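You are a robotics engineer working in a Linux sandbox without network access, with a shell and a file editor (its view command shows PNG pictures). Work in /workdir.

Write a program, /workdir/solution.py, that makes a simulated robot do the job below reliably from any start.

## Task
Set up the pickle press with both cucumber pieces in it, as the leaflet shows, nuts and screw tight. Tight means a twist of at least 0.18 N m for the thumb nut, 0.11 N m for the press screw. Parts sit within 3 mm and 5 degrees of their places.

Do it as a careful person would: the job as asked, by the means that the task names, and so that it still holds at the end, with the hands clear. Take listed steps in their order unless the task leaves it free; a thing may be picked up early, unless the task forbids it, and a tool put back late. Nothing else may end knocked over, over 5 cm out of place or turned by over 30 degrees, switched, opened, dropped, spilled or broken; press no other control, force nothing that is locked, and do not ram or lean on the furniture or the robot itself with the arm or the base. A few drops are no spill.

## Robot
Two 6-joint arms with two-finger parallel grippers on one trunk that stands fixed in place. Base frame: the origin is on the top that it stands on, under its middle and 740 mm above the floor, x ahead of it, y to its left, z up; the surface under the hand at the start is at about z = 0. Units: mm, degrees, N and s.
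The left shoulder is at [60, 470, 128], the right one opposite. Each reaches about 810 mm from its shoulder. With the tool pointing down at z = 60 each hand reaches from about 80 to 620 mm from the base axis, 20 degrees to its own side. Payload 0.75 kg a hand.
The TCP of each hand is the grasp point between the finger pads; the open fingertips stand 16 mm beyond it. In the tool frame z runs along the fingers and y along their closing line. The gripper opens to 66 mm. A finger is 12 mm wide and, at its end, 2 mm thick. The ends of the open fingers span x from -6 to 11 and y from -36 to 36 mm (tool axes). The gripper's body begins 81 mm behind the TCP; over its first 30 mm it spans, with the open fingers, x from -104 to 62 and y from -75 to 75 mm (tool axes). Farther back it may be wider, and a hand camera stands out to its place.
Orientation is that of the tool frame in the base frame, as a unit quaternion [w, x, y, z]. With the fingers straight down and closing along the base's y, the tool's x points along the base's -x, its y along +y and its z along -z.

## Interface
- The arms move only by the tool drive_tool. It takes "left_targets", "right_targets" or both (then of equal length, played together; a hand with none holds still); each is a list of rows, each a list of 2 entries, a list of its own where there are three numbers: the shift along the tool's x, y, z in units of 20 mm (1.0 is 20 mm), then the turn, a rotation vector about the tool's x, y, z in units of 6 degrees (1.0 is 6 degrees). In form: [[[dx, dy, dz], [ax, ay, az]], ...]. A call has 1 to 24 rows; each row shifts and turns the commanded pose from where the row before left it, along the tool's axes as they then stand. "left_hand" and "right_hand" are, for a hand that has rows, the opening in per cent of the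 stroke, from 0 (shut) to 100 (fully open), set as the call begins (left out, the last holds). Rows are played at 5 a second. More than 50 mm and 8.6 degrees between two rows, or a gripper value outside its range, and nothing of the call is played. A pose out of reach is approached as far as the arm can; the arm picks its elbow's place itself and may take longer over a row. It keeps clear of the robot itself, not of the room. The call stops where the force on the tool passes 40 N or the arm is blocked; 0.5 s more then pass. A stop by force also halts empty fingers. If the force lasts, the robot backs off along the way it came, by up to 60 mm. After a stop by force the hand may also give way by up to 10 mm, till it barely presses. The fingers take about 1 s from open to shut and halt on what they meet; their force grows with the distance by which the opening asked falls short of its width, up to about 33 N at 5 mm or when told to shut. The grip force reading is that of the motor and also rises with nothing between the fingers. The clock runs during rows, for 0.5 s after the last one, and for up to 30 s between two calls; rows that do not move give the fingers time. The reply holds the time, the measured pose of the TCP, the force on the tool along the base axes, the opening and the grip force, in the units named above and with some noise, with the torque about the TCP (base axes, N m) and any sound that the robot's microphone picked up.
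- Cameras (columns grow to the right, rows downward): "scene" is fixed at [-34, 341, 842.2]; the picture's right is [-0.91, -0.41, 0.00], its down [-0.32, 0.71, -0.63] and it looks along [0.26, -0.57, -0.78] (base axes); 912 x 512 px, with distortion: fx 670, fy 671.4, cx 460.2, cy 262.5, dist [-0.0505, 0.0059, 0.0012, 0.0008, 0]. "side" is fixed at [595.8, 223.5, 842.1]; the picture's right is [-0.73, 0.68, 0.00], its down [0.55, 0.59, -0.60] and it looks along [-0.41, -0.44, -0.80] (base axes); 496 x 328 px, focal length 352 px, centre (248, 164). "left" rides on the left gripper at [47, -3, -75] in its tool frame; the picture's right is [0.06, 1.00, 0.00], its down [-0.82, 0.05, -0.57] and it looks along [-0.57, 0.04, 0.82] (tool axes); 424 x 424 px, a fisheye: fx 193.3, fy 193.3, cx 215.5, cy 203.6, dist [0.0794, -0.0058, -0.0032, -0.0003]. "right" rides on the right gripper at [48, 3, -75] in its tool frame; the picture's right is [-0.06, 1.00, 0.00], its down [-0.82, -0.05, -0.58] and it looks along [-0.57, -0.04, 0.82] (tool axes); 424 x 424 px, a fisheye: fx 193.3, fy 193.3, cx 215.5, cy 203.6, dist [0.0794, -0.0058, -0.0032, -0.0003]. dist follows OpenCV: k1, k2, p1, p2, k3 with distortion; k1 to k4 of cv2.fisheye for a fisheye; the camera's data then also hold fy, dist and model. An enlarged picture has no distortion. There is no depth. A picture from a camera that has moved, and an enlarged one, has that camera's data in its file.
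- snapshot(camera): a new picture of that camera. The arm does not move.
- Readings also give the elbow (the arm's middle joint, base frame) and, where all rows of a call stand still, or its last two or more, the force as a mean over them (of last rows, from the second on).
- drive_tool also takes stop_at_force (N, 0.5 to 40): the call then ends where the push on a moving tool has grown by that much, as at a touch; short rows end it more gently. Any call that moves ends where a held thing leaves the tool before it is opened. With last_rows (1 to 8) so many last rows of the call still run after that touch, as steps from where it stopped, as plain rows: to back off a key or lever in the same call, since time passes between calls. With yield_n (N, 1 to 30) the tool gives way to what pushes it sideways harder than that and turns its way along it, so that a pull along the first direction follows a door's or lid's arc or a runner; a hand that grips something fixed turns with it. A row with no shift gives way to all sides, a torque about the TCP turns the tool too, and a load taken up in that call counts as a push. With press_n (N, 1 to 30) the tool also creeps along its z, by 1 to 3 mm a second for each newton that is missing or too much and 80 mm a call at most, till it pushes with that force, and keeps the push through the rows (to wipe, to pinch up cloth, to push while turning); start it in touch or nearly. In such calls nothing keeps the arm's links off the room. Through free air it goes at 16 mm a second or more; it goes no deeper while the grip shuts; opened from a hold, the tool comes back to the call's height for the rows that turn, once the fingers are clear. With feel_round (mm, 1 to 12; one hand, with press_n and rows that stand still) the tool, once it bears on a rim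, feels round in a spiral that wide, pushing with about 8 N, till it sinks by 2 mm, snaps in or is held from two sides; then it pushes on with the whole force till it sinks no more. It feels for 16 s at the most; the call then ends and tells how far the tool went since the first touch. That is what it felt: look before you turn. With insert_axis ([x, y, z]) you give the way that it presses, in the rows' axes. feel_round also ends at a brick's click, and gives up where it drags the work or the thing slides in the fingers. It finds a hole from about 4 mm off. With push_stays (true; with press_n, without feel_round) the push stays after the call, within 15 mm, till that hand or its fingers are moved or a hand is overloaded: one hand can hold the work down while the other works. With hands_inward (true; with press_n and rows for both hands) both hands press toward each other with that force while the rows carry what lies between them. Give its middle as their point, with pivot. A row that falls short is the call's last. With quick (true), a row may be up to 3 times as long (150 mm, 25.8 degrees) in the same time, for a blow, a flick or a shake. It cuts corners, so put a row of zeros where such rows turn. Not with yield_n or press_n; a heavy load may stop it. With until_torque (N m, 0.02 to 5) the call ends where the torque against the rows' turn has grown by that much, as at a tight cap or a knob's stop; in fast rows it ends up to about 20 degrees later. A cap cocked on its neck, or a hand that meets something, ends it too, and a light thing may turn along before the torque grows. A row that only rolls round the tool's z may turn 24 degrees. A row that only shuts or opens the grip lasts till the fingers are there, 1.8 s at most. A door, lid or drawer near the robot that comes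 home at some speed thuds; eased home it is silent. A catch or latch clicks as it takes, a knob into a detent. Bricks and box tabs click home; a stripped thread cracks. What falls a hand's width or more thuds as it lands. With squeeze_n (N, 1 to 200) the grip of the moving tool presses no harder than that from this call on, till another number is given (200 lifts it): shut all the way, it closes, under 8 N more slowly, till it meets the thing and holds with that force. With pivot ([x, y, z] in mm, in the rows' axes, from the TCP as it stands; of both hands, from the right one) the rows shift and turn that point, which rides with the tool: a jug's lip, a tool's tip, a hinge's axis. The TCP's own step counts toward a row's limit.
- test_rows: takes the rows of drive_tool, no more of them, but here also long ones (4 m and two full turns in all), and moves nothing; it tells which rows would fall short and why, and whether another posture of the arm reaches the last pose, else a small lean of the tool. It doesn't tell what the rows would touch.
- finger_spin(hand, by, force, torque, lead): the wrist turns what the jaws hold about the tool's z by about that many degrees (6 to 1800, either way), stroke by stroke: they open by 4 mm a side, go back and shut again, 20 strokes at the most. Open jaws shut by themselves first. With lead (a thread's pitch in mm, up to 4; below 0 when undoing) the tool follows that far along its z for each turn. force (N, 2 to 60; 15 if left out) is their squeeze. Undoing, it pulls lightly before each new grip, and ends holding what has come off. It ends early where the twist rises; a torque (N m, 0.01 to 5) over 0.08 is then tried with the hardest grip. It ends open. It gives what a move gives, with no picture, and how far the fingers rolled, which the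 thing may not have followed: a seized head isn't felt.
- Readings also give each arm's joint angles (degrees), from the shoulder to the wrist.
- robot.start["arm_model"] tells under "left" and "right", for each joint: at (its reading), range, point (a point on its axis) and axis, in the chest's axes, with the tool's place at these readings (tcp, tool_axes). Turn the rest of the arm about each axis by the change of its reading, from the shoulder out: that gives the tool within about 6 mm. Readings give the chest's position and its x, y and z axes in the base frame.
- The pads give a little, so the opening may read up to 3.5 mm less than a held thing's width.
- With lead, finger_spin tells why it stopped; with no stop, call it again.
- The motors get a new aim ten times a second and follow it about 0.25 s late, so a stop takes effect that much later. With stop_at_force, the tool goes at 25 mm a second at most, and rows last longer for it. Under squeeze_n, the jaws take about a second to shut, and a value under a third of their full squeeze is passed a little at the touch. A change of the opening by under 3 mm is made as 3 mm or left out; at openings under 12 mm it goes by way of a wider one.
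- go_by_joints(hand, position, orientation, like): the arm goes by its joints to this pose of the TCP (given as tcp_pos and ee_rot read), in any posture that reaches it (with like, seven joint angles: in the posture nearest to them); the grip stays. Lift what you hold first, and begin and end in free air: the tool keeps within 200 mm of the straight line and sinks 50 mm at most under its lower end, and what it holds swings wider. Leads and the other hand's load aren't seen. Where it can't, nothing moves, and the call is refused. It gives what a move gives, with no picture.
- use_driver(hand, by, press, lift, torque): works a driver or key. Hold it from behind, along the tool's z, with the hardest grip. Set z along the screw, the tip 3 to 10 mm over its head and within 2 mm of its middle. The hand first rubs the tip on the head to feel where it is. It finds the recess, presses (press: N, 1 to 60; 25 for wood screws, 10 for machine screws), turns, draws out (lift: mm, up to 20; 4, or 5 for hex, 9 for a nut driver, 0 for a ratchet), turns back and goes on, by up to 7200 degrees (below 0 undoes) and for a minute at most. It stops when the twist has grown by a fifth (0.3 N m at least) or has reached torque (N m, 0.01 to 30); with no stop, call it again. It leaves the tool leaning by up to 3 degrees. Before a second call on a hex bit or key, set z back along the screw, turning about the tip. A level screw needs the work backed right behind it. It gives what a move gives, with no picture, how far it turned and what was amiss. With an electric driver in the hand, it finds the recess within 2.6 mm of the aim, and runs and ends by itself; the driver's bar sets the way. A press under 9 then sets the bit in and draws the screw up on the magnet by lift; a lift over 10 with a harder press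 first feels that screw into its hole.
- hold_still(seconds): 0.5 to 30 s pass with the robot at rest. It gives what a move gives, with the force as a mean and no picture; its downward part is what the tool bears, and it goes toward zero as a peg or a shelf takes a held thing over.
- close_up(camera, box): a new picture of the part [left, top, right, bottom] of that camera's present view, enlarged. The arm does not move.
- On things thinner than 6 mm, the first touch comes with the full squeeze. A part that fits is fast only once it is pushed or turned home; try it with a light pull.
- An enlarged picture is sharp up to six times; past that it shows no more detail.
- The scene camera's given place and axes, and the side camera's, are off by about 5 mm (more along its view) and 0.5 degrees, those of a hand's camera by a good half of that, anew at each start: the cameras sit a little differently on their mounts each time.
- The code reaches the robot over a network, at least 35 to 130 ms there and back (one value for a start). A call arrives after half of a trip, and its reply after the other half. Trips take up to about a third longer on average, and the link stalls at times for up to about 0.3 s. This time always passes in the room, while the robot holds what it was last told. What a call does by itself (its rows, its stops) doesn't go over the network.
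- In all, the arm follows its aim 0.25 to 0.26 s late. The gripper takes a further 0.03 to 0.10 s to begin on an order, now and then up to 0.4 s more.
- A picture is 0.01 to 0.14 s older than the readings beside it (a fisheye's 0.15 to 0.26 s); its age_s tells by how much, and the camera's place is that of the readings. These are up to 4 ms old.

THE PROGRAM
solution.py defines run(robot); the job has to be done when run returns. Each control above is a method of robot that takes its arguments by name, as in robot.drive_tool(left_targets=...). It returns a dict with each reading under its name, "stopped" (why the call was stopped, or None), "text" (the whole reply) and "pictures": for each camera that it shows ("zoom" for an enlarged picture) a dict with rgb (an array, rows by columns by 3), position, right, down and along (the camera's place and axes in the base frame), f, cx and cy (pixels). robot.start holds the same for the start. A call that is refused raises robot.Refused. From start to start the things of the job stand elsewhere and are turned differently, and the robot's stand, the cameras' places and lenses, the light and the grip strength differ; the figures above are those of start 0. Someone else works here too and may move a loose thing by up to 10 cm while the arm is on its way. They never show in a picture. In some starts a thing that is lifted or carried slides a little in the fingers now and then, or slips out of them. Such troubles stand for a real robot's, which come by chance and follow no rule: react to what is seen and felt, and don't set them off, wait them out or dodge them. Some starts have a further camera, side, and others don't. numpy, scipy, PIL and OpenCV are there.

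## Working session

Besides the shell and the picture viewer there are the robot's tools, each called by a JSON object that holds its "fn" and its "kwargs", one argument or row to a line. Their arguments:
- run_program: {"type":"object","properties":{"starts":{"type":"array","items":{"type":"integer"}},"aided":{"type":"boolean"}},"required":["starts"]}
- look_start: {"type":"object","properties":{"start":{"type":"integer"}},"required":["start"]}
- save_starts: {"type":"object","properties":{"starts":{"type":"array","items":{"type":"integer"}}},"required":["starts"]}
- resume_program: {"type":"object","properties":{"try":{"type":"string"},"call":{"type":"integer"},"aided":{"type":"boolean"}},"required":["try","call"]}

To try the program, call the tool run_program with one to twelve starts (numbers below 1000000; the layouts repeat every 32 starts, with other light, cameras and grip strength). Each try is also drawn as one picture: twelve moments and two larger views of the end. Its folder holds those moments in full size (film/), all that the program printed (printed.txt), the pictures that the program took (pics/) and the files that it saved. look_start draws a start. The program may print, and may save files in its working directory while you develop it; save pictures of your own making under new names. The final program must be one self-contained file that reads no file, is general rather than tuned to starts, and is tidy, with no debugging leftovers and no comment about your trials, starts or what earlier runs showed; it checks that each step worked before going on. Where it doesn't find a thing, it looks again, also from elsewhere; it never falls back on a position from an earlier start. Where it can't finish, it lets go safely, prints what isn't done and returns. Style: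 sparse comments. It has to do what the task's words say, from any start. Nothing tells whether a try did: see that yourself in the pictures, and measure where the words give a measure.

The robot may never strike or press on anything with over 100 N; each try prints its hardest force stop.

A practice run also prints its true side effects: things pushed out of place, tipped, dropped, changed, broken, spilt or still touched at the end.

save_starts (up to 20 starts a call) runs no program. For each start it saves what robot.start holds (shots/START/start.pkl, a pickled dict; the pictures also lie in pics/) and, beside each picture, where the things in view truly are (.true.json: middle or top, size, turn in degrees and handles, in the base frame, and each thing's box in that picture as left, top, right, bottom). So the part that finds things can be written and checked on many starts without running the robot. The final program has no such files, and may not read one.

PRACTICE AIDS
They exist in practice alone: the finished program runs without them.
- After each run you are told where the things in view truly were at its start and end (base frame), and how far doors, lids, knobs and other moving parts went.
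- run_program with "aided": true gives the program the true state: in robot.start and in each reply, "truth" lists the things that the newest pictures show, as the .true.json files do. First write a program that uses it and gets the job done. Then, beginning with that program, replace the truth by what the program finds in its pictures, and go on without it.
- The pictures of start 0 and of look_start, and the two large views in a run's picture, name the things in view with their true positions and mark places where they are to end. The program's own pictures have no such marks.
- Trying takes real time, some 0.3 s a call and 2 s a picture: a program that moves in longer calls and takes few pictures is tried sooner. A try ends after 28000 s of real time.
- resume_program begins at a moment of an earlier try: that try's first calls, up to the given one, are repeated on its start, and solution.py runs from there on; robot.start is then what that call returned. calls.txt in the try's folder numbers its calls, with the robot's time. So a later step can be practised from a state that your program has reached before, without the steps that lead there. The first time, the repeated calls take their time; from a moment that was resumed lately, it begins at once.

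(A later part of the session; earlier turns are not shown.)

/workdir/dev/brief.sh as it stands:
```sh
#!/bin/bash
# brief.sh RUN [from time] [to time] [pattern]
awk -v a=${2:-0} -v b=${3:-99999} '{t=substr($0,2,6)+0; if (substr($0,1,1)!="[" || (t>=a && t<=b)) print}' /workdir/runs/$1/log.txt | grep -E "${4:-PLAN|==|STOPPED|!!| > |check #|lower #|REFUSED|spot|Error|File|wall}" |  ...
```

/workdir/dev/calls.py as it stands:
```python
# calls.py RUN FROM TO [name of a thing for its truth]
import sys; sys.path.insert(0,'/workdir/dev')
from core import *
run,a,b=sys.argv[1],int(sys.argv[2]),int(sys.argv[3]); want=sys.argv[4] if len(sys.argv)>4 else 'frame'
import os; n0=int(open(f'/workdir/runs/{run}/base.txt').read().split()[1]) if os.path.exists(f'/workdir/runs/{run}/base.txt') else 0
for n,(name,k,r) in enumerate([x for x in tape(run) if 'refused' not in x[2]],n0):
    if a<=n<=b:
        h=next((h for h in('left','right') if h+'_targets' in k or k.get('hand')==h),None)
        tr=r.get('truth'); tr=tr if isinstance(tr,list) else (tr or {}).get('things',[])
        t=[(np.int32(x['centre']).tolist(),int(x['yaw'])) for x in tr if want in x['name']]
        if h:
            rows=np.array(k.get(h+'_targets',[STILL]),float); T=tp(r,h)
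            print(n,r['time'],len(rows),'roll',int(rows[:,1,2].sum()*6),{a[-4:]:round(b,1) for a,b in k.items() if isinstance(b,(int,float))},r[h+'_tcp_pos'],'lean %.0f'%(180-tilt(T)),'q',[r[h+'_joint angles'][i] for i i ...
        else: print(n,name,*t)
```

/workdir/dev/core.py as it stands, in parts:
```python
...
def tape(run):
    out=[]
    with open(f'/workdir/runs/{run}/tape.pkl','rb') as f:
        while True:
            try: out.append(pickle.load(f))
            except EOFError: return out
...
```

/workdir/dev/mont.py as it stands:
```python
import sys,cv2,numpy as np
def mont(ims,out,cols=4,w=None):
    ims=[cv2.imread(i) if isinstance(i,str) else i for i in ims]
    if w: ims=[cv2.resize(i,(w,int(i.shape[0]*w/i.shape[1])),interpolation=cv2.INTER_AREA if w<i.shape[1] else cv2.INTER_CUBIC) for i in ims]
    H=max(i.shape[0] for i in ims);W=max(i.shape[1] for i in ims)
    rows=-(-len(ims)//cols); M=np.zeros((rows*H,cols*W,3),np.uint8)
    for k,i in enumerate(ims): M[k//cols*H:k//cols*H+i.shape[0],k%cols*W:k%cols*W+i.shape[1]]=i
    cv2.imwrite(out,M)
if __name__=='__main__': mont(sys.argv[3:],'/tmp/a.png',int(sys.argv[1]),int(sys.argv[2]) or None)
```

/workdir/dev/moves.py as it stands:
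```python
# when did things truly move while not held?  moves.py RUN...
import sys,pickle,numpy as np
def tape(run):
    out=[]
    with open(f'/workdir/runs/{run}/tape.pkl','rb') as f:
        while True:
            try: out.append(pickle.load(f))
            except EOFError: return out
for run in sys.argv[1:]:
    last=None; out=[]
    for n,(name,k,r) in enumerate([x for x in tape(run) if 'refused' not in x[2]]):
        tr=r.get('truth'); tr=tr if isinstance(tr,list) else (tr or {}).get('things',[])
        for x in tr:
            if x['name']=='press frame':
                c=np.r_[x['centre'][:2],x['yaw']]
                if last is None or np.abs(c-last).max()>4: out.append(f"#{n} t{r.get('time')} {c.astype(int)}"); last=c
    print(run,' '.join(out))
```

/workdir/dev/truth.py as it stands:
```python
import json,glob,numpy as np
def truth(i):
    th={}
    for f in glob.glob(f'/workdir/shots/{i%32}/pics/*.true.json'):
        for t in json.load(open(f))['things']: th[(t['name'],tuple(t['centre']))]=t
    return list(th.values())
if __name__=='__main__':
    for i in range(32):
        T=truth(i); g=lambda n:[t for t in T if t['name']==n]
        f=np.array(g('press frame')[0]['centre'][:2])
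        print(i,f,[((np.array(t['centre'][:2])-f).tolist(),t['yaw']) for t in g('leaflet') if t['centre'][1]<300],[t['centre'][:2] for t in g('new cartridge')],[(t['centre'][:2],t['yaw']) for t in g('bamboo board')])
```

```bash
cd /workdir && python3 dev/moves.py 034_start6{8,9} 034_start7{0,1,2,3,4,5} | cut -c1-700; for s in 68 70 74; do echo == $s; grep -E "stroke|TIGHTEN|STOPPED|PLAN nut|PLAN screw" runs/034_start$s/log.txt | sed 's/  */ /g; s/\[ /[/g' | cut -c1-150 | head -50; done
```

```text
034_start68 #0 t0.0 [395 -70 -90] #324 t569.2 [408 -77 -96] #331 t577.2 [406 -67 -99] #335 t580.1 [ 411  -64 -102] #354 t620.5 [ 424  -94 -109] #367 t643.1 [ 429  -65 -108]
034_start69 #0 t0.0 [ 395 -120  -90]
034_start70 #0 t0.0 [ 345 -120  -90] #212 t397.3 [ 341 -111 -100] #250 t438.5 [ 340 -106  -99] #328 t520.4 [348 -97 -93] #408 t607.7 [344 -90 -91] #426 t660.4 [338 -83 -94] #512 t753.5 [333 -78 -94] #514 t755.2 [333 -70 -98] #587 t884.1 [337 -52 -98] #624 t923.1 [339 -38 -98] #681 t999.2 [ 334  -32 -101] #684 t1003.5 [ 334  -12 -103] #692 t1011.3 [ 328  -12 -107] #710 t1041.2 [ 324  -25 -107]
034_start71 #0 t0.0 [345 -70 -90] #62 t142.9 [ 382 -121 -109]
034_start72 #0 t0.0 [345 -70 -90] #374 t675.7 [350 -68 -90]
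034_start73 #0 t0.0 [ 345 -170  -90]
034_start74 #0 t0.0 [345 -70 -90] #277 t539.4 [ 367  -55 -103] #374 t649.4 [ 370  -49 -105] #381 t660.3 [ 372  -39 -106] #401 t694.5 [ 382  -56 -110] #405 t700.0 [ 383  -48 -110] #488 t794.9 [ 391  -46 -114]
034_start75 #0 t0.0 [ 395 -170  -90]
== 68
[361.8] PLAN nut [292.65 -327.59 -0.2 ] right final=True cost 0.1 lean 0 G [-0. -0. 21.] goal [400.59 -158.18 116.2 ]
[404.7] stroke True [401.26 -155.67 139.95] q5 161 M 0.05 w 26.2 F [0.2 -1.4 0.7]
[417.7] stroke True [401.54 -156.44 136.56] q5 161 M 0.06 w 26.2 F [0. -3. 3.6]
[428.4] stroke True [401.4 -157.2 133. ] q5 162 M 0.01 w 26.2 F [-4.3 -2.7 4.9]
[438.6] stroke True [401.72 -157.1 130.36] q5 161 M 0.02 w 26.2 F [-6.8 -5.3 2.4]
[454.4] stroke True [401.16 -157.82 130.41] q5 161 M 0.03 w 26.2 F [0.3 -1. 5. ]
[466.5] stroke True [401.92 -156.6 129.18] q5 161 M -0.01 w 26.2 F [-4.4 -3.5 4.1]
[479.5] STOPPED drive_tool stopped in row 21 (right hand): the torque grew by the amount asked; the commanded pose is now the measured one
[479.5] stroke False [399.73 -155.79 128.22] q5 88 M -0.03 w 26.4 F [-0.8 0.1 -0.6]
[495.1] TIGHTEN #275 True q5 21 M 0.37 lag 1.74 w 25.8
[499.4] PLAN nut [230.9 -115.6 -0.2] right final=False cost 16.6 lean 0 G [-0. -0. 21.] goal [255. -75. 0.]
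[523.5] PLAN nut [255. -75. 0.] left final=True cost 2.2 lean 4 G [-0.42 0.72 21.33] goal [397.63 21.34 116.45]
[569.2] STOPPED drive_tool stopped in row 7 (left hand): the held thing left the tool; the commanded pose is now the measured one
[569.2] stroke False [400.84 24.29 135.31] q5 -6 M 0.01 w 0.0 F [-2.7 5.1 -1.2]
[606.3] stroke True [430.77 26.96 136.44] q5 162 M 0.03 w 26.8 F [3.8 -4.1 6. ]
[616.4] stroke True [430.1 27.79 131.15] q5 161 M 0.02 w 26.4 F [-0.6 2. -0.6]
== 70
[343.4] PLAN nut [158.06 -120.02 -0.08] right final=True cost 0.1 lean 0 G [-0. -0. 21.] goal [343.84 -33.54 115.33]
[397.3] STOPPED drive_tool stopped in row 12 (right hand): the held thing left the tool; the commanded pose is now the measured one
[397.3] stroke False [333.33 -21.64 132.16] q5 111 M -0.03 w 0.9 F [-0.1 -1.5 0.5]
[428.2] TIGHTEN #245 False q5 60 M 0.06 lag 0.20 w 26.2
[438.5] STOPPED drive_tool stopped in row 5 (right hand): the held thing left the tool; the commanded pose is now the measured one
[438.5] stroke False [367.25 -22.82 136.32] q5 -68 M -0.01 w 0.0 F [1.4 1.9 1.2]
[469.9] TIGHTEN #284 False q5 61 M 0.09 lag 0.55 w 25.8
[479.7] STOPPED drive_tool stopped in row 3 (right hand): the held thing left the tool; the commanded pose is now the measured one
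[479.7] stroke False [363.78 -22.23 133.41] q5 -95 M -0.03 w 13.9 F [0.6 0.7 1.3]
[510.8] TIGHTEN #323 False q5 60 M 0.03 lag 0.67 w 25.8
[520.4] STOPPED drive_tool stopped in row 4 (right hand): the held thing left the tool; the commanded pose is now the measured one
[520.4] stroke False [362.39 -18.43 135.66] q5 -85 M 0.0 w 6.3 F [-1. -4.1 -0.4]
[551.6] TIGHTEN #362 False q5 61 M 0.05 lag 0.42 w 25.8
[562.4] STOPPED drive_tool stopped in row 4 (right hand): the held thing left the tool; the commanded pose is now the measured one
[562.4] stroke False [364.23 -11.16 132.77] q5 -89 M -0.01 w 2.3 F [-0.8 -1.3 -0.3]
[595.1] TIGHTEN #402 False q5 60 M 0.04 lag 0.48 w 25.8
[607.7] stroke True [344.16 1.58 131.56] q5 161 M 0.03 w 26.4 F [-1.3 -2.3 0.3]
[619.7] stroke True [343.69 0.7 132.53] q5 161 M 0.04 w 26.2 F [-0.1 -1.7 3.8]
[632.5] stroke True [343.95 0.27 130.22] q5 161 M 0.04 w 26.2 F [2.5 2.3 5.4]
[645.5] stroke True [343.61 3.52 127.48] q5 161 M 0.05 w 26.2 F [3.4 2.9 3.1]
[660.4] stroke True [342.14 6.99 129.18] q5 162 M 0.04 w 26.2 F [2.4 5.5 2.4]
[690.8] TIGHTEN #458 False q5 60 M 0.08 lag 0.39 w 25.8
[699.9] STOPPED drive_tool stopped in row 4 (right hand): the torque grew by the amount asked; the commanded pose is now the measured one
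[699.9] stroke False [345.21 5.77 124.16] q5 -128 M -0.07 w 26.6 F [1.4 3.4 0.4]
[724.6] TIGHTEN #489 False q5 30 M -0.01 lag 0.11 w 23.4
[735.1] STOPPED drive_tool stopped in row 6 (right hand): the held thing left the tool; the commanded pose is now the measured one
[735.1] stroke False [351.02 1.88 127.28] q5 -94 M 0.03 w 8.0 F [-1.3 -3.2 0.9]
[755.2] TIGHTEN #514 False q5 18 M -0.01 lag 0.21 w 0.6
[775.4] STOPPED drive_tool stopped in row 3 (right hand): the torque grew by the amount asked; the commanded pose is now the measured one
[775.4] stroke False [343.28 18.99 128.89] q5 -152 M -0.05 w 26.8 F [-1.1 -2.1 0.1]
[784.7] TIGHTEN #535 True q5 2 M 0.34 lag 1.96 w 26.6
[789.4] PLAN nut [147.21 -213.25 -0. ] right final=True cost 0.2 lean 0 G [-0. -0. 21.] goal [315. -161.19 116.6 ]
[828.7] STOPPED drive_tool stopped in row 3 (right hand): the held thing left the tool; the commanded pose is now the measured one
[839.9] stroke True [315.54 -158.47 135.98] q5 161 M 0.0 w 26.2 F [0.2 -1.3 1.1]
[850.9] stroke True [315.73 -158.8 135.3 ] q5 161 M 0.01 w 26.2 F [-3.8 -6.3 0.6]
[861.8] stroke True [317.39 -156.37 134.28] q5 161 M 0.01 w 26.2 F [-1.7 -2.1 0.2]
[872.3] stroke True [317.29 -157.1 133.39] q5 161 M 0.05 w 26.2 F [-1.3 -2.7 2. ]
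[884.1] STOPPED drive_tool stopped in row 10 (right hand): the held thing left the tool; the commanded pose is now the measured one
[884.1] stroke False [320.8 -160.16 132.87] q5 -34 M 0.0 w 0.0 F [-2. -1.6 -1.3]
[913.0] TIGHTEN #619 False q5 60 M 0.05 lag 0.21 w 25.8
[923.1] STOPPED drive_tool stopped in row 6 (right hand): the held thing left the tool; the commanded pose is now the measured one
[923.1] stroke False [328.24 -145.02 133.63] q5 -43 M -0.01 w 0.9 F [0.1 -2.1 0.6]
[953.1] TIGHTEN #657 False q5 61 M 0.04 lag 0.31 w 26.8
[999.2] STOPPED drive_tool stopped in row 5 (right hand): the held thing left the tool; the commanded pose is now the measured one
[999.2] stroke False [330.21 -129.43 132.29] q5 -53 M -0.03 w 0.0 F [-0.2 -1.9 -1. ]
[1014.5] PLAN nut [300.03 -98.09 111.3 ] right final=True cost 2.6 lean 0 G [-0. -0. 21.] goal [298.21 -105.98 116.35]
[1102.8] stroke True [296.32 -109.57 129.7 ] q5 161 M 0.06 w 26.2 F [0.5 1.6 0.4]
[1115.7] STOPPED drive_tool stopped in row 24 (right hand): the torque grew by the amount asked; the commanded pose is now the measured one
[1115.7] stroke False [297.32 -107.75 129.9 ] q5 158 M -0.07 w 27.0 F [-0.5 1.1 0.2]
[1136.5] TIGHTEN #770 True q5 18 M 0.36 lag 1.54 w 25.6
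== 74
[315.2] PLAN nut [280.01 -339.86 -0.07] right final=True cost 0.1 lean 0 G [-0. -0. 21.] goal [347.61 -161.36 114.67]
[359.4] stroke True [349.19 -160.92 137.28] q5 161 M 0.05 w 27.2 F [-2. -0.3 3.9]
[369.8] stroke True [349.29 -160.6 135.47] q5 161 M 0.03 w 27.2 F [-1.1 -2.3 3.5]
[380.0] stroke True [349.19 -160.09 133.76] q5 161 M 0.03 w 26.9 F [0.2 -0.1 4.9]
[390.2] stroke True [349.27 -160.22 130.23] q5 162 M 0.05 w 26.9 F [-0.7 -1. 3.1]
[403.7] stroke True [348.19 -162.33 128.95] q5 162 M 0.05 w 26.2 F [-0.9 -1.5 5.1]
[417.6] stroke True [348.58 -161.82 131.86] q5 161 M 0.03 w 26.2 F [0.8 1.8 10.8]
[428.8] STOPPED drive_tool stopped in row 20 (right hand): the torque grew by the amount asked; the commanded pose is now the measured one
[428.8] stroke False [347.88 -161.52 128.85] q5 76 M -0.13 w 26.2 F [-1.4 -0.5 0.6]
[438.5] TIGHTEN #225 True q5 6 M 0.35 lag 1.42 w 25.9
[443.0] PLAN nut [225.6 -185.74 -0.2 ] right final=True cost 2.4 lean 4 G [-0.15 -0.82 21.33] goal [349.26 17.31 116.8 ]
[484.5] stroke True [349.63 19.44 127. ] q5 162 M 0.05 w 26.2 F [1.6 2.8 2.1]
[496.9] stroke True [349.02 18.66 133.69] q5 161 M 0.0 w 26.2 F [0.4 -0.1 4.9]
[508.8] stroke True [348.56 18.36 130.69] q5 161 M 0.0 w 26.6 F [2. 6.1 11.3]
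[520.5] stroke True [347.67 18.07 133.05] q5 162 M 0.0 w 26.2 F [-2.7 -4.6 1.7]
[535.2] stroke True [347.45 19.66 127.93] q5 162 M 0.02 w 26.2 F [-4.1 -8.1 0.4]
[566.9] STOPPED drive_tool stopped in row 2 (right hand): the torque grew by the amount asked; the commanded pose is now the measured one
[566.9] stroke False [391.54 31.81 124.7 ] q5 -157 M -0.03 w 26.9 F [4.4 6.1 6.9]
[598.1] TIGHTEN #330 False q5 60 M 0.02 lag 0.63 w 26.6
[610.5] STOPPED drive_tool stopped in row 9 (right hand): the torque grew by the amount asked; the commanded pose is now the measured one
[610.5] stroke False [390.78 28.5 126.49] q5 -65 M -0.07 w 26.9 F [-3.8 -4. -6.1]
[639.7] TIGHTEN #369 False q5 61 M 0.02 lag 0.62 w 25.9
[649.4] STOPPED drive_tool stopped in row 4 (right hand): the held thing left the tool; the commanded pose is now the measured one
[660.3] STOPPED drive_tool stopped in row 7 (right hand): the held thing left the tool; the commanded pose is now the measured one
[664.8] PLAN nut [401.43 46.08 110.04] left final=True cost 2.0 lean 2 G [-0. 0. 21.] goal [398.23 35.91 114.81]
[717.3] STOPPED drive_tool stopped in row 5 (left hand): the held thing left the tool; the commanded pose is now the measured one
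[717.3] stroke False [408.04 21.41 134.49] q5 -68 M 0.01 w 0.0 F [-0.5 -0.1 -0.1]
[747.8] TIGHTEN #451 False q5 60 M 0.05 lag 0.26 w 26.6
[761.1] STOPPED drive_tool stopped in row 11 (left hand): the torque grew by the amount asked; the commanded pose is now the measured one
[761.1] stroke False [422.42 37.37 134.01] q5 49 M -0.01 w 26.6 F [0.7 0.2 -0.1]
[783.9] TIGHTEN #483 False q5 29 M 0.03 lag 0.10 w 24.0
[794.9] STOPPED drive_tool stopped in row 6 (left hand): the held thing left the tool; the commanded pose is now the measured one
[794.9] stroke False [413.97 25.14 129.17] q5 -87 M -0.03 w 0.0 F [-1. 0.1 0.3]
[811.8] TIGHTEN #506 True q5 18 M 0.35 lag 1.59 w 25.9
[818.4] PLAN screw [112.75 -336.63 21.27] right final=True cost 22.7 lean 32 G [6.14 2.24 6.87] goal [394.4 -47.28 154.23]
[888.9] stroke True [394.03 -48.86 156.75] q5 161 M 0.05 w 40.0 F [0.3 1.4 3.8]
[900.4] stroke True [393.82 -49.05 153.55] q5 161 M 0.01 w 40.6 F [-3.4 -4.1 -0.8]
[913.6] stroke True [394.72 -47.67 154.76] q5 161 M 0.05 w 41.0 F [2.7 3.6 9.9]
[924.7] stroke True [394.51 -47.89 146.26] q5 162 M 0.02 w 40.6 F [-3.4 -5. 0.6]
[936.5] STOPPED drive_tool stopped in row 14 (right hand): the torque grew by the amount asked; the commanded pose is now the measured one
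[936.5] stroke False [394.45 -47.75 146.92] q5 -5 M -0.17 w 40.0 F [-3.7 -3.2 -0.6]
[946.3] TIGHTEN #581 True q5 6 M 0.46 lag 2.02 w 40.0
```

```bash
cd /workdir && bash dev/brief.sh 034_start70 365 440 . | cut -c1-190 | head -60; python3 dev/calls.py 034_start70 196 216 "thumb nut" | cut -c1-220
```

```text
[374.0] settle [1.79 0.34 2.24] -> [-0.9 0.08 0.97 0.27 0.17 0.08] 6 False
[375.5] sink True [-0.11 -0.14 2.25] F [-3.7 -7.2 -1.9]
[375.5] sink True [-0.11 -0.14 -1.75] F [-3.7 -7.2 -1.9]
[375.5] lower #201 [0.11 0.14 0.75 -1.27 0.46 0.05] F [-3.7 -7.2 -1.9]
[379.3] refit #203 True nut [343.51 -28.78 115.39] h0.0 t0.0 s0.87/34 TRUE [345.0, -30.0, 123.0] 100.0 0
[382.0] settle [0.5 3.92 8.47] -> [-0.33 -0.22 -1.41 -0.59 0.27 0.12] 2 True
[388.3] refit #208 True nut [343.5 -28.74 115.56] h0.0 t0.0 s0.88/35 TRUE [345.0, -30.0, 123.0] 100.0 0
[391.0] settle [0.46 -0.68 -3.45] -> [-0.01 0.44 2.2 0.15 -0.12 0.22] 2 True
[397.3] STOPPED drive_tool stopped in row 12 (right hand): the held thing left the tool; the commanded pose is now the measured one
[397.3] stroke False [333.33 -21.64 132.16] q5 111 M -0.03 w 0.9 F [-0.1 -1.5 0.5]
[402.1] refit #216 True nut [355.07 -27.16 114.46] h0.0 t0.0 s0.77/27 TRUE [358.0, -23.0, 123.0] -64.0 0
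[403.6] settle [11.01 0.71 4.29] -> [-1.48 0.65 0.85 -0.53 0.09 0.06] 1 True
[428.2] TIGHTEN #245 False q5 60 M 0.06 lag 0.20 w 26.2
[431.7] refit #247 True nut [357.09 -20.7 114.44] h-0.0 t0.0 s0.89/34 TRUE [359.0, -22.0, 122.0] -122.0 0
[433.2] settle [0.18 5.83 -0.92] -> [-1.09 -1.58 -0.99 -0.47 0.25 0.18] 1 True
[438.5] STOPPED drive_tool stopped in row 5 (right hand): the held thing left the tool; the commanded pose is now the measured one
[438.5] stroke False [367.25 -22.82 136.32] q5 -68 M -0.01 w 0.0 F [1.4 1.9 1.2]
 File "trial", line 10, in run
 File "solution.py", line 1719, in tighten_screw
 self.bring(screw, lambda: [yoke.T @ flat(0, 0, SCREW_START - SHOULDER_Z, yaw) for yaw in range(0, 360, 15)], put)
 ~~~~~~~~~~^^^^^^^^^^^^^^^^^^^^^^^^^^^^^^^^^^^^^^^^^^^^^^^^^^^^^^^^^^^^^^^^^^^^^^^^^^^^^^^^^^^^^^^^^^^^^^^^^^^^^^^
 File "solution.py", line 1522, in bring
 move = plan(self.arms, self.room, thing, goals())
 File "hooks", line 39, in g
 File "solution.py", line 1265, in plan
 raise Failed(f"no hand can bring the {thing.kind} to its place")
<run_path>.Failed: no hand can bring the screw to its place
196 369.1 3 roll 0 {} [342.3, -28.3, 159.4] lean 2 q [34.0, 53.1, -2.1] w 25.8 F [-0.9, -0.2, -3.1] ([345, -28, 139], 100) ([149, -205, 8], 44)
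197 370.3 3 roll 0 {} [342.0, -30.5, 155.5] lean 2 q [33.9, 54.0, -2.0] w 25.8 F [5.5, 9.7, 1.9] ([345, -30, 135], 100) ([149, -205, 8], 44)
198 371.6 3 roll 0 {} [342.5, -30.0, 158.8] lean 2 q [33.8, 53.5, -2.0] w 25.8 F [3.4, 5.5, 0.3] ([345, -30, 138], 100) ([149, -205, 8], 44)
199 372.8 3 roll 0 {} [343.4, -30.1, 156.0] lean 2 q [34.1, 53.5, -2.1] w 25.8 F [0.7, 1.5, 2.2] ([346, -30, 136], 100) ([149, -205, 8], 44)
200 374.0 3 roll 0 {} [343.4, -30.2, 155.6] lean 2 q [34.1, 53.6, -2.1] w 25.8 F [-0.8, -1.4, 0.1] ([346, -30, 135], 100) ([149, -205, 8], 44)
201 375.5 4 roll 0 {} [342.9, -29.5, 144.2] lean 1 q [35.3, 53.7, -2.1] w 25.8 F [-3.7, -7.2, -1.9] ([345, -30, 124], 100) ([149, -205, 8], 44)
202 379.3 10 roll -159 {'hand': 66.7} [344.0, -30.1, 135.2] lean 2 q [35.2, 55.5, -161.6] w 43.9 F [2.3, 4.2, -1.1] ([345, -30, 123], 100) ([149, -205, 8], 44)
203 snapshot ([345, -30, 123], 100) ([149, -205, 8], 44)
204 380.8 3 roll 0 {} [343.8, -27.9, 140.2] lean 2 q [35.1, 54.8, -161.5] w 43.9 F [-0.7, 1.0, -3.9] ([345, -30, 123], 100) ([149, -205, 8], 44)
205 382.0 3 roll 0 {} [344.6, -26.4, 145.2] lean 3 q [34.9, 54.2, -161.5] w 43.9 F [1.3, 2.5, -1.6] ([345, -30, 123], 100) ([149, -205, 8], 44)
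206 385.9 4 roll 0 {'ze_n': 12, 'hand': 0.0} [344.5, -24.2, 146.9] lean 3 q [35.0, 53.7, -161.5] w 0.0 F [-2.2, -3.0, -1.0] ([345, -30, 123], 100) ([149, -205, 8], 44)
207 388.3 4 roll 0 {'hand': 66.7} [343.8, -25.9, 147.4] lean 3 q [35.0, 53.5, -161.9] w 43.7 F [1.6, 3.2, 2.1] ([345, -30, 123], 100) ([149, -205, 8], 44)
208 snapshot ([345, -30, 123], 100) ([149, -205, 8], 44)
209 389.8 3 roll 0 {} [344.6, -26.4, 146.5] lean 3 q [35.0, 53.7, -162.0] w 43.7 F [0.0, 1.7, 2.4] ([345, -30, 123], 100) ([149, -205, 8], 44)
210 391.0 3 roll 0 {} [344.4, -26.8, 141.7] lean 2 q [35.6, 53.7, -161.7] w 43.7 F [-3.5, -6.3, -0.7] ([345, -30, 123], 100) ([149, -205, 8], 44)
211 393.5 3 roll 0 {'ze_n': 12, 'hand': 0.0} [346.1, -27.5, 139.5] lean 2 q [35.9, 53.6, -161.8] w 26.8 F [-3.2, -5.4, 0.0] ([345, -30, 123], 101) ([149, -205, 8], 44)
212 397.3 14 roll 323 {'rque': 0.1} [334.2, -19.2, 138.1] lean 3 q [36.0, 53.7, 110.7] w 0.9 F [-0.1, -1.5, 0.5] ([358, -23, 123], -33) ([149, -205, 8], 44)
213 399.1 2 roll 0 {'hand': 66.7} [332.3, -18.1, 138.5] lean 4 q [36.0, 53.7, 110.7] w 44.3 F [1.5, 2.0, 0.4] ([358, -23, 123], -62) ([149, -205, 8], 44)
214 399.9 1 roll 0 {} [332.4, -18.0, 138.6] lean 4 q [36.0, 53.7, 110.7] w 44.3 F [0.3, 0.4, 0.6] ([358, -23, 123], -62) ([149, -205, 8], 44)
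215 402.1 8 roll -109 {'hand': 66.7} [345.0, -25.5, 138.5] lean 2 q [35.9, 53.7, 0.2] w 44.3 F [4.0, 6.3, 1.2] ([358, -23, 123], -64) ([149, -205, 8], 44)
216 snapshot ([358, -23, 123], -64) ([149, -205, 8], 44)
```

```bash
cd /workdir && cat dev/core.py | head -80; ls runs/034_start70 | head -30; python3 - <<'E'
import sys; sys.path.insert(0,'/workdir/dev')
from core import *
for n,(name,k,r) in enumerate([x for x in tape('034_start70') if 'refused' not in x[2]]):
    if n in (207,213):
        tr=r.get('truth'); print(n,name); 
        for x in (tr if isinstance(tr,list) else tr['things']): print(x)
E
```

```text
import glob,pickle,sys,time
sys.path.insert(0,'/workdir/dev')
for _f in sorted(glob.glob('/workdir/src/*.py')): exec(compile(open(_f).read(),_f,'exec'))
from mont import mont
from truth import truth
np.set_printoptions(precision=2,suppress=True,linewidth=170)
SHO={'left':vec(60,470,128),'right':vec(60,-470,128)}
def tp(r,h): q=r[h+'_ee_rot']; return pose(r[h+'_tcp_pos'],Rotation.from_quat([*q[1:],q[0]]).as_matrix())
def load(run,rigs=None):
    d=pickle.load(open(f'/workdir/runs/{run}/rec.pkl','rb'))
    rigs=rigs or {h:Rig(SHO[h],inv(tp(d['start'],h))@camera_pose(d['start']['pictures'][h])) for h in SHO}
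    V=[]
    for r in d['rec']:
        h=r['cam']; v=View(r['pic'],rigs[h],joints(SHO[h],tp(r['read'],h)),r['read'][h+'_gripper_width']) if h in SHO else View(r['pic'])
        v.tag=r['tag']; v.cam=h; v.zoom=r['box'] is not None; V.append(v)
    return rigs,V
NAMES={'enamel dish':'dish','cucumber piece':'cucumber','drop lid':'lid','yoke bar':'yoke','thumb nut':'nut','press screw':'screw','bamboo board':'board','screw stand':'stand','press frame':'frame'}
def true_things(i):
    out=[]
    for t in truth(i):
        k=NAMES.get(t['name']); c=t['centre']
        if k=='cucumber': out.append(Thing(k,flat(*c,t['yaw'])@turn(y=90)))
        elif k=='screw': out.append(Thing(k,flat(*c,t['yaw'])@turn(y=-90)@shift(z=20)))
        elif k: out.append(Thing(k,flat(c[0],c[1],0,t['yaw'])))
    return out
def draw(v,things,up=1.0,mask=False):
    im=cv2.resize(np.clip(v.rgb,0,255).astype(np.uint8)[...,::-1],None,fx=up,fy=up,interpolation=cv2.INTER_CUBIC)
    for t in things:
        for g in t.edges(v.origin):
            if len(g[0]):
                for u in v.project(apply(t.T,g[0])):
                    if abs(u).max()<3000: cv2.circle(im,(int(((u[0]+.5)*up-.5)*8),int(((u[1]+.5)*up-.5)*8)),7,(255,0,255),-1,cv2.LINE_AA,3)
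    if mask:
        m=cv2.resize(v.mask,im.shape[1::-1],interpolation=cv2.INTER_NEAREST); cv2.drawContours(im,cv2.findContours(m,cv2.RETR_LIST,cv2.CHAIN_APPROX_NONE)[0],-1,(0,255,255),1)
    return im
def report(matches):
    import collections; D=collections.defaultdict(list)
    for m in matches:
        r=-misses(m)/m['scale']
        for k in set(m['group']): s=(m['group']==k); D[(m['thing'].kind,k)].append((r[s&m['found']],s.sum()))
    for k in sorted(D):
        r=np.concatenate([x[0] for x in D[k]]); n=sum(x[1] for x in D[k])
        if len(r): print(k[0],int(k[1]),f'{len(r)}/{n} out {np.median(r):.2f} mad {np.median(abs(r-np.median(r))):.2f}')
def tape(run):
    out=[]
    with open(f'/workdir/runs/{run}/tape.pkl','rb') as f:
        while True:
            try: out.append(pickle.load(f))
            except EOFError: return out
def views_of(run,X=None):
    """all hand views of a run, rebuilt from its tape"""
    Tp=tape(run); dec=lambda p:dict(p,rgb=cv2.imdecode(p['rgb'],1))
    import os; root,n0=run,0
    while os.path.exists(f'/workdir/runs/{root}/base.txt'):
        root,n=open(f'/workdir/runs/{root}/base.txt').read().split(); n0=n0 or int(n)
    s0=pickle.load(open(f'/workdir/runs/{root}/tape.pkl','rb'))[2]
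    class R: start=dict(s0,pictures={c:dec(p) for c,p in s0['pictures'].items()})
    arms={h:Arm(R,h,Room()) for h in SHO}; V=[]
    if X is None:
        try: X=pickle.load(open(f'/workdir/runs/{run}/rigs.pkl','rb'))
        except FileNotFoundError: X={}
    for h in X: arms[h].rig.x=np.array(X[h])
    for h in arms: arms[h].read(Tp[0][2])
    for n,(name,k,r) in enumerate([x for x in Tp[1:] if 'refused' not in x[2]],1+n0):
        if 'right_tcp_pos' in r:
            for h in arms:
                if h+'_targets' in k or k.get('hand')==h: arms[h].read(r)
        if name in('snapshot','close_up') and 'pictures' in r:
            h=k['camera']; p=dec(list(r['pictures'].values())[0]); a=arms.get(h)
            v=View(p,a.rig,a.q,a.width,a.gain if name=='close_up' else None) if a else View(p)
            if a: a.gain=v.gain
            v.n,v.cam,v.zoom=n,h,name=='close_up'; V.append(v)
    return arms,V
class Replay:
    """hands back a run's replies in order"""
    class Refused(Exception): pass
    def __init__(s,run):
        s.T=tape(run); s.n=0; s.start=s.dec(s.T[0][2])
    def dec(s,r): return dict(r,pictures={c:dict(p,rgb=cv2.imdecode(p['rgb'],1)) for c,p in r['pictures'].items()})
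    def __getattr__(s,name):
calls.txt
ck_fit_yoke.pkl
ck_lay_lid.pkl
ck_load_cucumbers.pkl
ck_seat_dish.pkl
ck_survey.pkl
ck_tighten_nuts.pkl
film
film.png
friction.txt
log.txt
pics
printed.txt
rigs.pkl
solution.py
tape.pkl
207 drive_tool
{'name': 'enamel dish', 'centre': [345.0, -120.0, 47.0], 'size': [130.0, 85.0, 50.0], 'yaw': -90.0, 'tilt': 0, 'foot_top_z': [22.0, 72.0]}
{'name': 'cucumber piece', 'centre': [367.0, -112.0, 41.0], 'size': [100.0, 30.0, 30.0], 'yaw': 92.0, 'tilt': 22, 'foot_top_z': [21.0, 61.0]}
{'name': 'cucumber piece', 'centre': [328.0, -122.0, 41.0], 'size': [100.0, 30.0, 30.0], 'yaw': -89.0, 'tilt': 158, 'foot_top_z': [21.0, 61.0]}
{'name': 'drop lid', 'centre': [345.0, -120.0, 71.0], 'size': [118.0, 73.0, 30.0], 'yaw': -90.0, 'tilt': 0, 'foot_top_z': [56.0, 86.0]}
{'name': 'yoke bar', 'centre': [346.0, -119.0, 100.0], 'size': [216.0, 34.0, 16.0], 'yaw': -90.0, 'tilt': 0, 'foot_top_z': [92.0, 108.0]}
{'name': 'thumb nut', 'centre': [345.0, -30.0, 123.0], 'size': [28.0, 27.0, 16.0], 'yaw': 100.0, 'tilt': 0, 'foot_top_z': [115.0, 131.0]}
{'name': 'thumb nut', 'centre': [149.0, -205.0, 8.0], 'size': [28.0, 27.0, 16.0], 'yaw': 44.0, 'tilt': 0, 'foot_top_z': [0.0, 16.0]}
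{'name': 'press screw', 'centre': [82.0, -301.0, 21.0], 'size': [42.0, 42.0, 60.0], 'yaw': 115.0, 'tilt': 90, 'foot_top_z': [0.0, 42.0]}
{'name': 'lock knob', 'centre': [305.0, 470.0, 159.0], 'size': [34.0, 32.0, 18.0], 'yaw': -90.0, 'tilt': 0, 'foot_top_z': [150.0, 168.0]}
{'name': 'press frame', 'centre': [345.0, -120.0, 62.0], 'size': [224.0, 130.0, 124.0], 'yaw': -90.0, 'tilt': 0, 'foot_top_z': [0.0, 124.0]}
{'name': 'filter housing', 'centre': [305.0, 470.0, 87.0], 'size': [78.0, 78.0, 126.0], 'yaw': 90.0, 'tilt': 0, 'foot_top_z': [24.0, 150.0]}
{'name': 'bamboo board', 'centre': [256.0, 103.0, 5.0], 'size': [100.0, 112.0, 9.0], 'yaw': -96.0, 'tilt': 0, 'foot_top_z': [0.0, 9.0]}
{'name': 'stained cartridge', 'centre': [305.0, 470.0, 70.0], 'size': [54.0, 54.0, 75.0], 'yaw': 90.0, 'tilt': 0, 'foot_top_z': [32.0, 107.0]}
{'name': 'leaflet', 'centre': [547.0, -192.0, 133.0], 'size': [420.0, 193.0, 265.0], 'yaw': -95.0, 'tilt': 0, 'foot_top_z': [0.0, 265.0]}
{'name': 'new cartridge', 'centre': [285.0, 300.0, 38.0], 'size': [54.0, 54.0, 75.0], 'yaw': 90.0, 'tilt': 0, 'foot_top_z': [0.0, 75.0]}
{'name': 'screw stand', 'centre': [250.0, -298.0, 11.0], 'size': [48.0, 48.0, 22.0], 'yaw': -90.0, 'tilt': 0, 'foot_top_z': [0.0, 22.0]}
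213 drive_tool
{'name': 'enamel dish', 'centre': [340.0, -111.0, 47.0], 'size': [130.0, 85.0, 50.0], 'yaw': -100.0, 'tilt': 0, 'foot_top_z': [22.0, 72.0]}
{'name': 'cucumber piece', 'centre': [364.0, -108.0, 41.0], 'size': [100.0, 30.0, 30.0], 'yaw': 81.0, 'tilt': 22, 'foot_top_z': [21.0, 61.0]}
{'name': 'cucumber piece', 'centre': [324.0, -110.0, 41.0], 'size': [100.0, 30.0, 30.0], 'yaw': -100.0, 'tilt': 158, 'foot_top_z': [21.0, 61.0]}
{'name': 'drop lid', 'centre': [340.0, -111.0, 71.0], 'size': [118.0, 73.0, 30.0], 'yaw': -100.0, 'tilt': 0, 'foot_top_z': [56.0, 86.0]}
{'name': 'yoke bar', 'centre': [341.0, -110.0, 100.0], 'size': [216.0, 34.0, 16.0], 'yaw': -101.0, 'tilt': 0, 'foot_top_z': [92.0, 108.0]}
{'name': 'thumb nut', 'centre': [358.0, -23.0, 123.0], 'size': [28.0, 27.0, 16.0], 'yaw': -62.0, 'tilt': 0, 'foot_top_z': [115.0, 131.0]}
{'name': 'thumb nut', 'centre': [149.0, -205.0, 8.0], 'size': [28.0, 27.0, 16.0], 'yaw': 44.0, 'tilt': 0, 'foot_top_z': [0.0, 16.0]}
{'name': 'press screw', 'centre': [82.0, -301.0, 21.0], 'size': [42.0, 42.0, 60.0], 'yaw': 115.0, 'tilt': 90, 'foot_top_z': [0.0, 42.0]}
{'name': 'lock knob', 'centre': [305.0, 470.0, 159.0], 'size': [34.0, 32.0, 18.0], 'yaw': -90.0, 'tilt': 0, 'foot_top_z': [150.0, 168.0]}
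{'name': 'press frame', 'centre': [341.0, -111.0, 62.0], 'size': [224.0, 130.0, 124.0], 'yaw': -100.0, 'tilt': 0, 'foot_top_z': [0.0, 124.0]}
{'name': 'bamboo board', 'centre': [256.0, 103.0, 5.0], 'size': [100.0, 112.0, 9.0], 'yaw': -96.0, 'tilt': 0, 'foot_top_z': [0.0, 9.0]}
{'name': 'filter housing', 'centre': [305.0, 470.0, 87.0], 'size': [78.0, 78.0, 126.0], 'yaw': 90.0, 'tilt': 0, 'foot_top_z': [24.0, 150.0]}
{'name': 'stained cartridge', 'centre': [305.0, 470.0, 70.0], 'size': [54.0, 54.0, 75.0], 'yaw': 90.0, 'tilt': 0, 'foot_top_z': [32.0, 107.0]}
{'name': 'new cartridge', 'centre': [285.0, 300.0, 38.0], 'size': [54.0, 54.0, 75.0], 'yaw': 90.0, 'tilt': 0, 'foot_top_z': [0.0, 75.0]}
{'name': 'leaflet', 'centre': [547.0, -192.0, 133.0], 'size': [420.0, 193.0, 265.0], 'yaw': -95.0, 'tilt': 0, 'foot_top_z': [0.0, 265.0]}
{'name': 'screw stand', 'centre': [250.0, -298.0, 11.0], 'size': [48.0, 48.0, 22.0], 'yaw': -90.0, 'tilt': 0, 'foot_top_z': [0.0, 22.0]}
```

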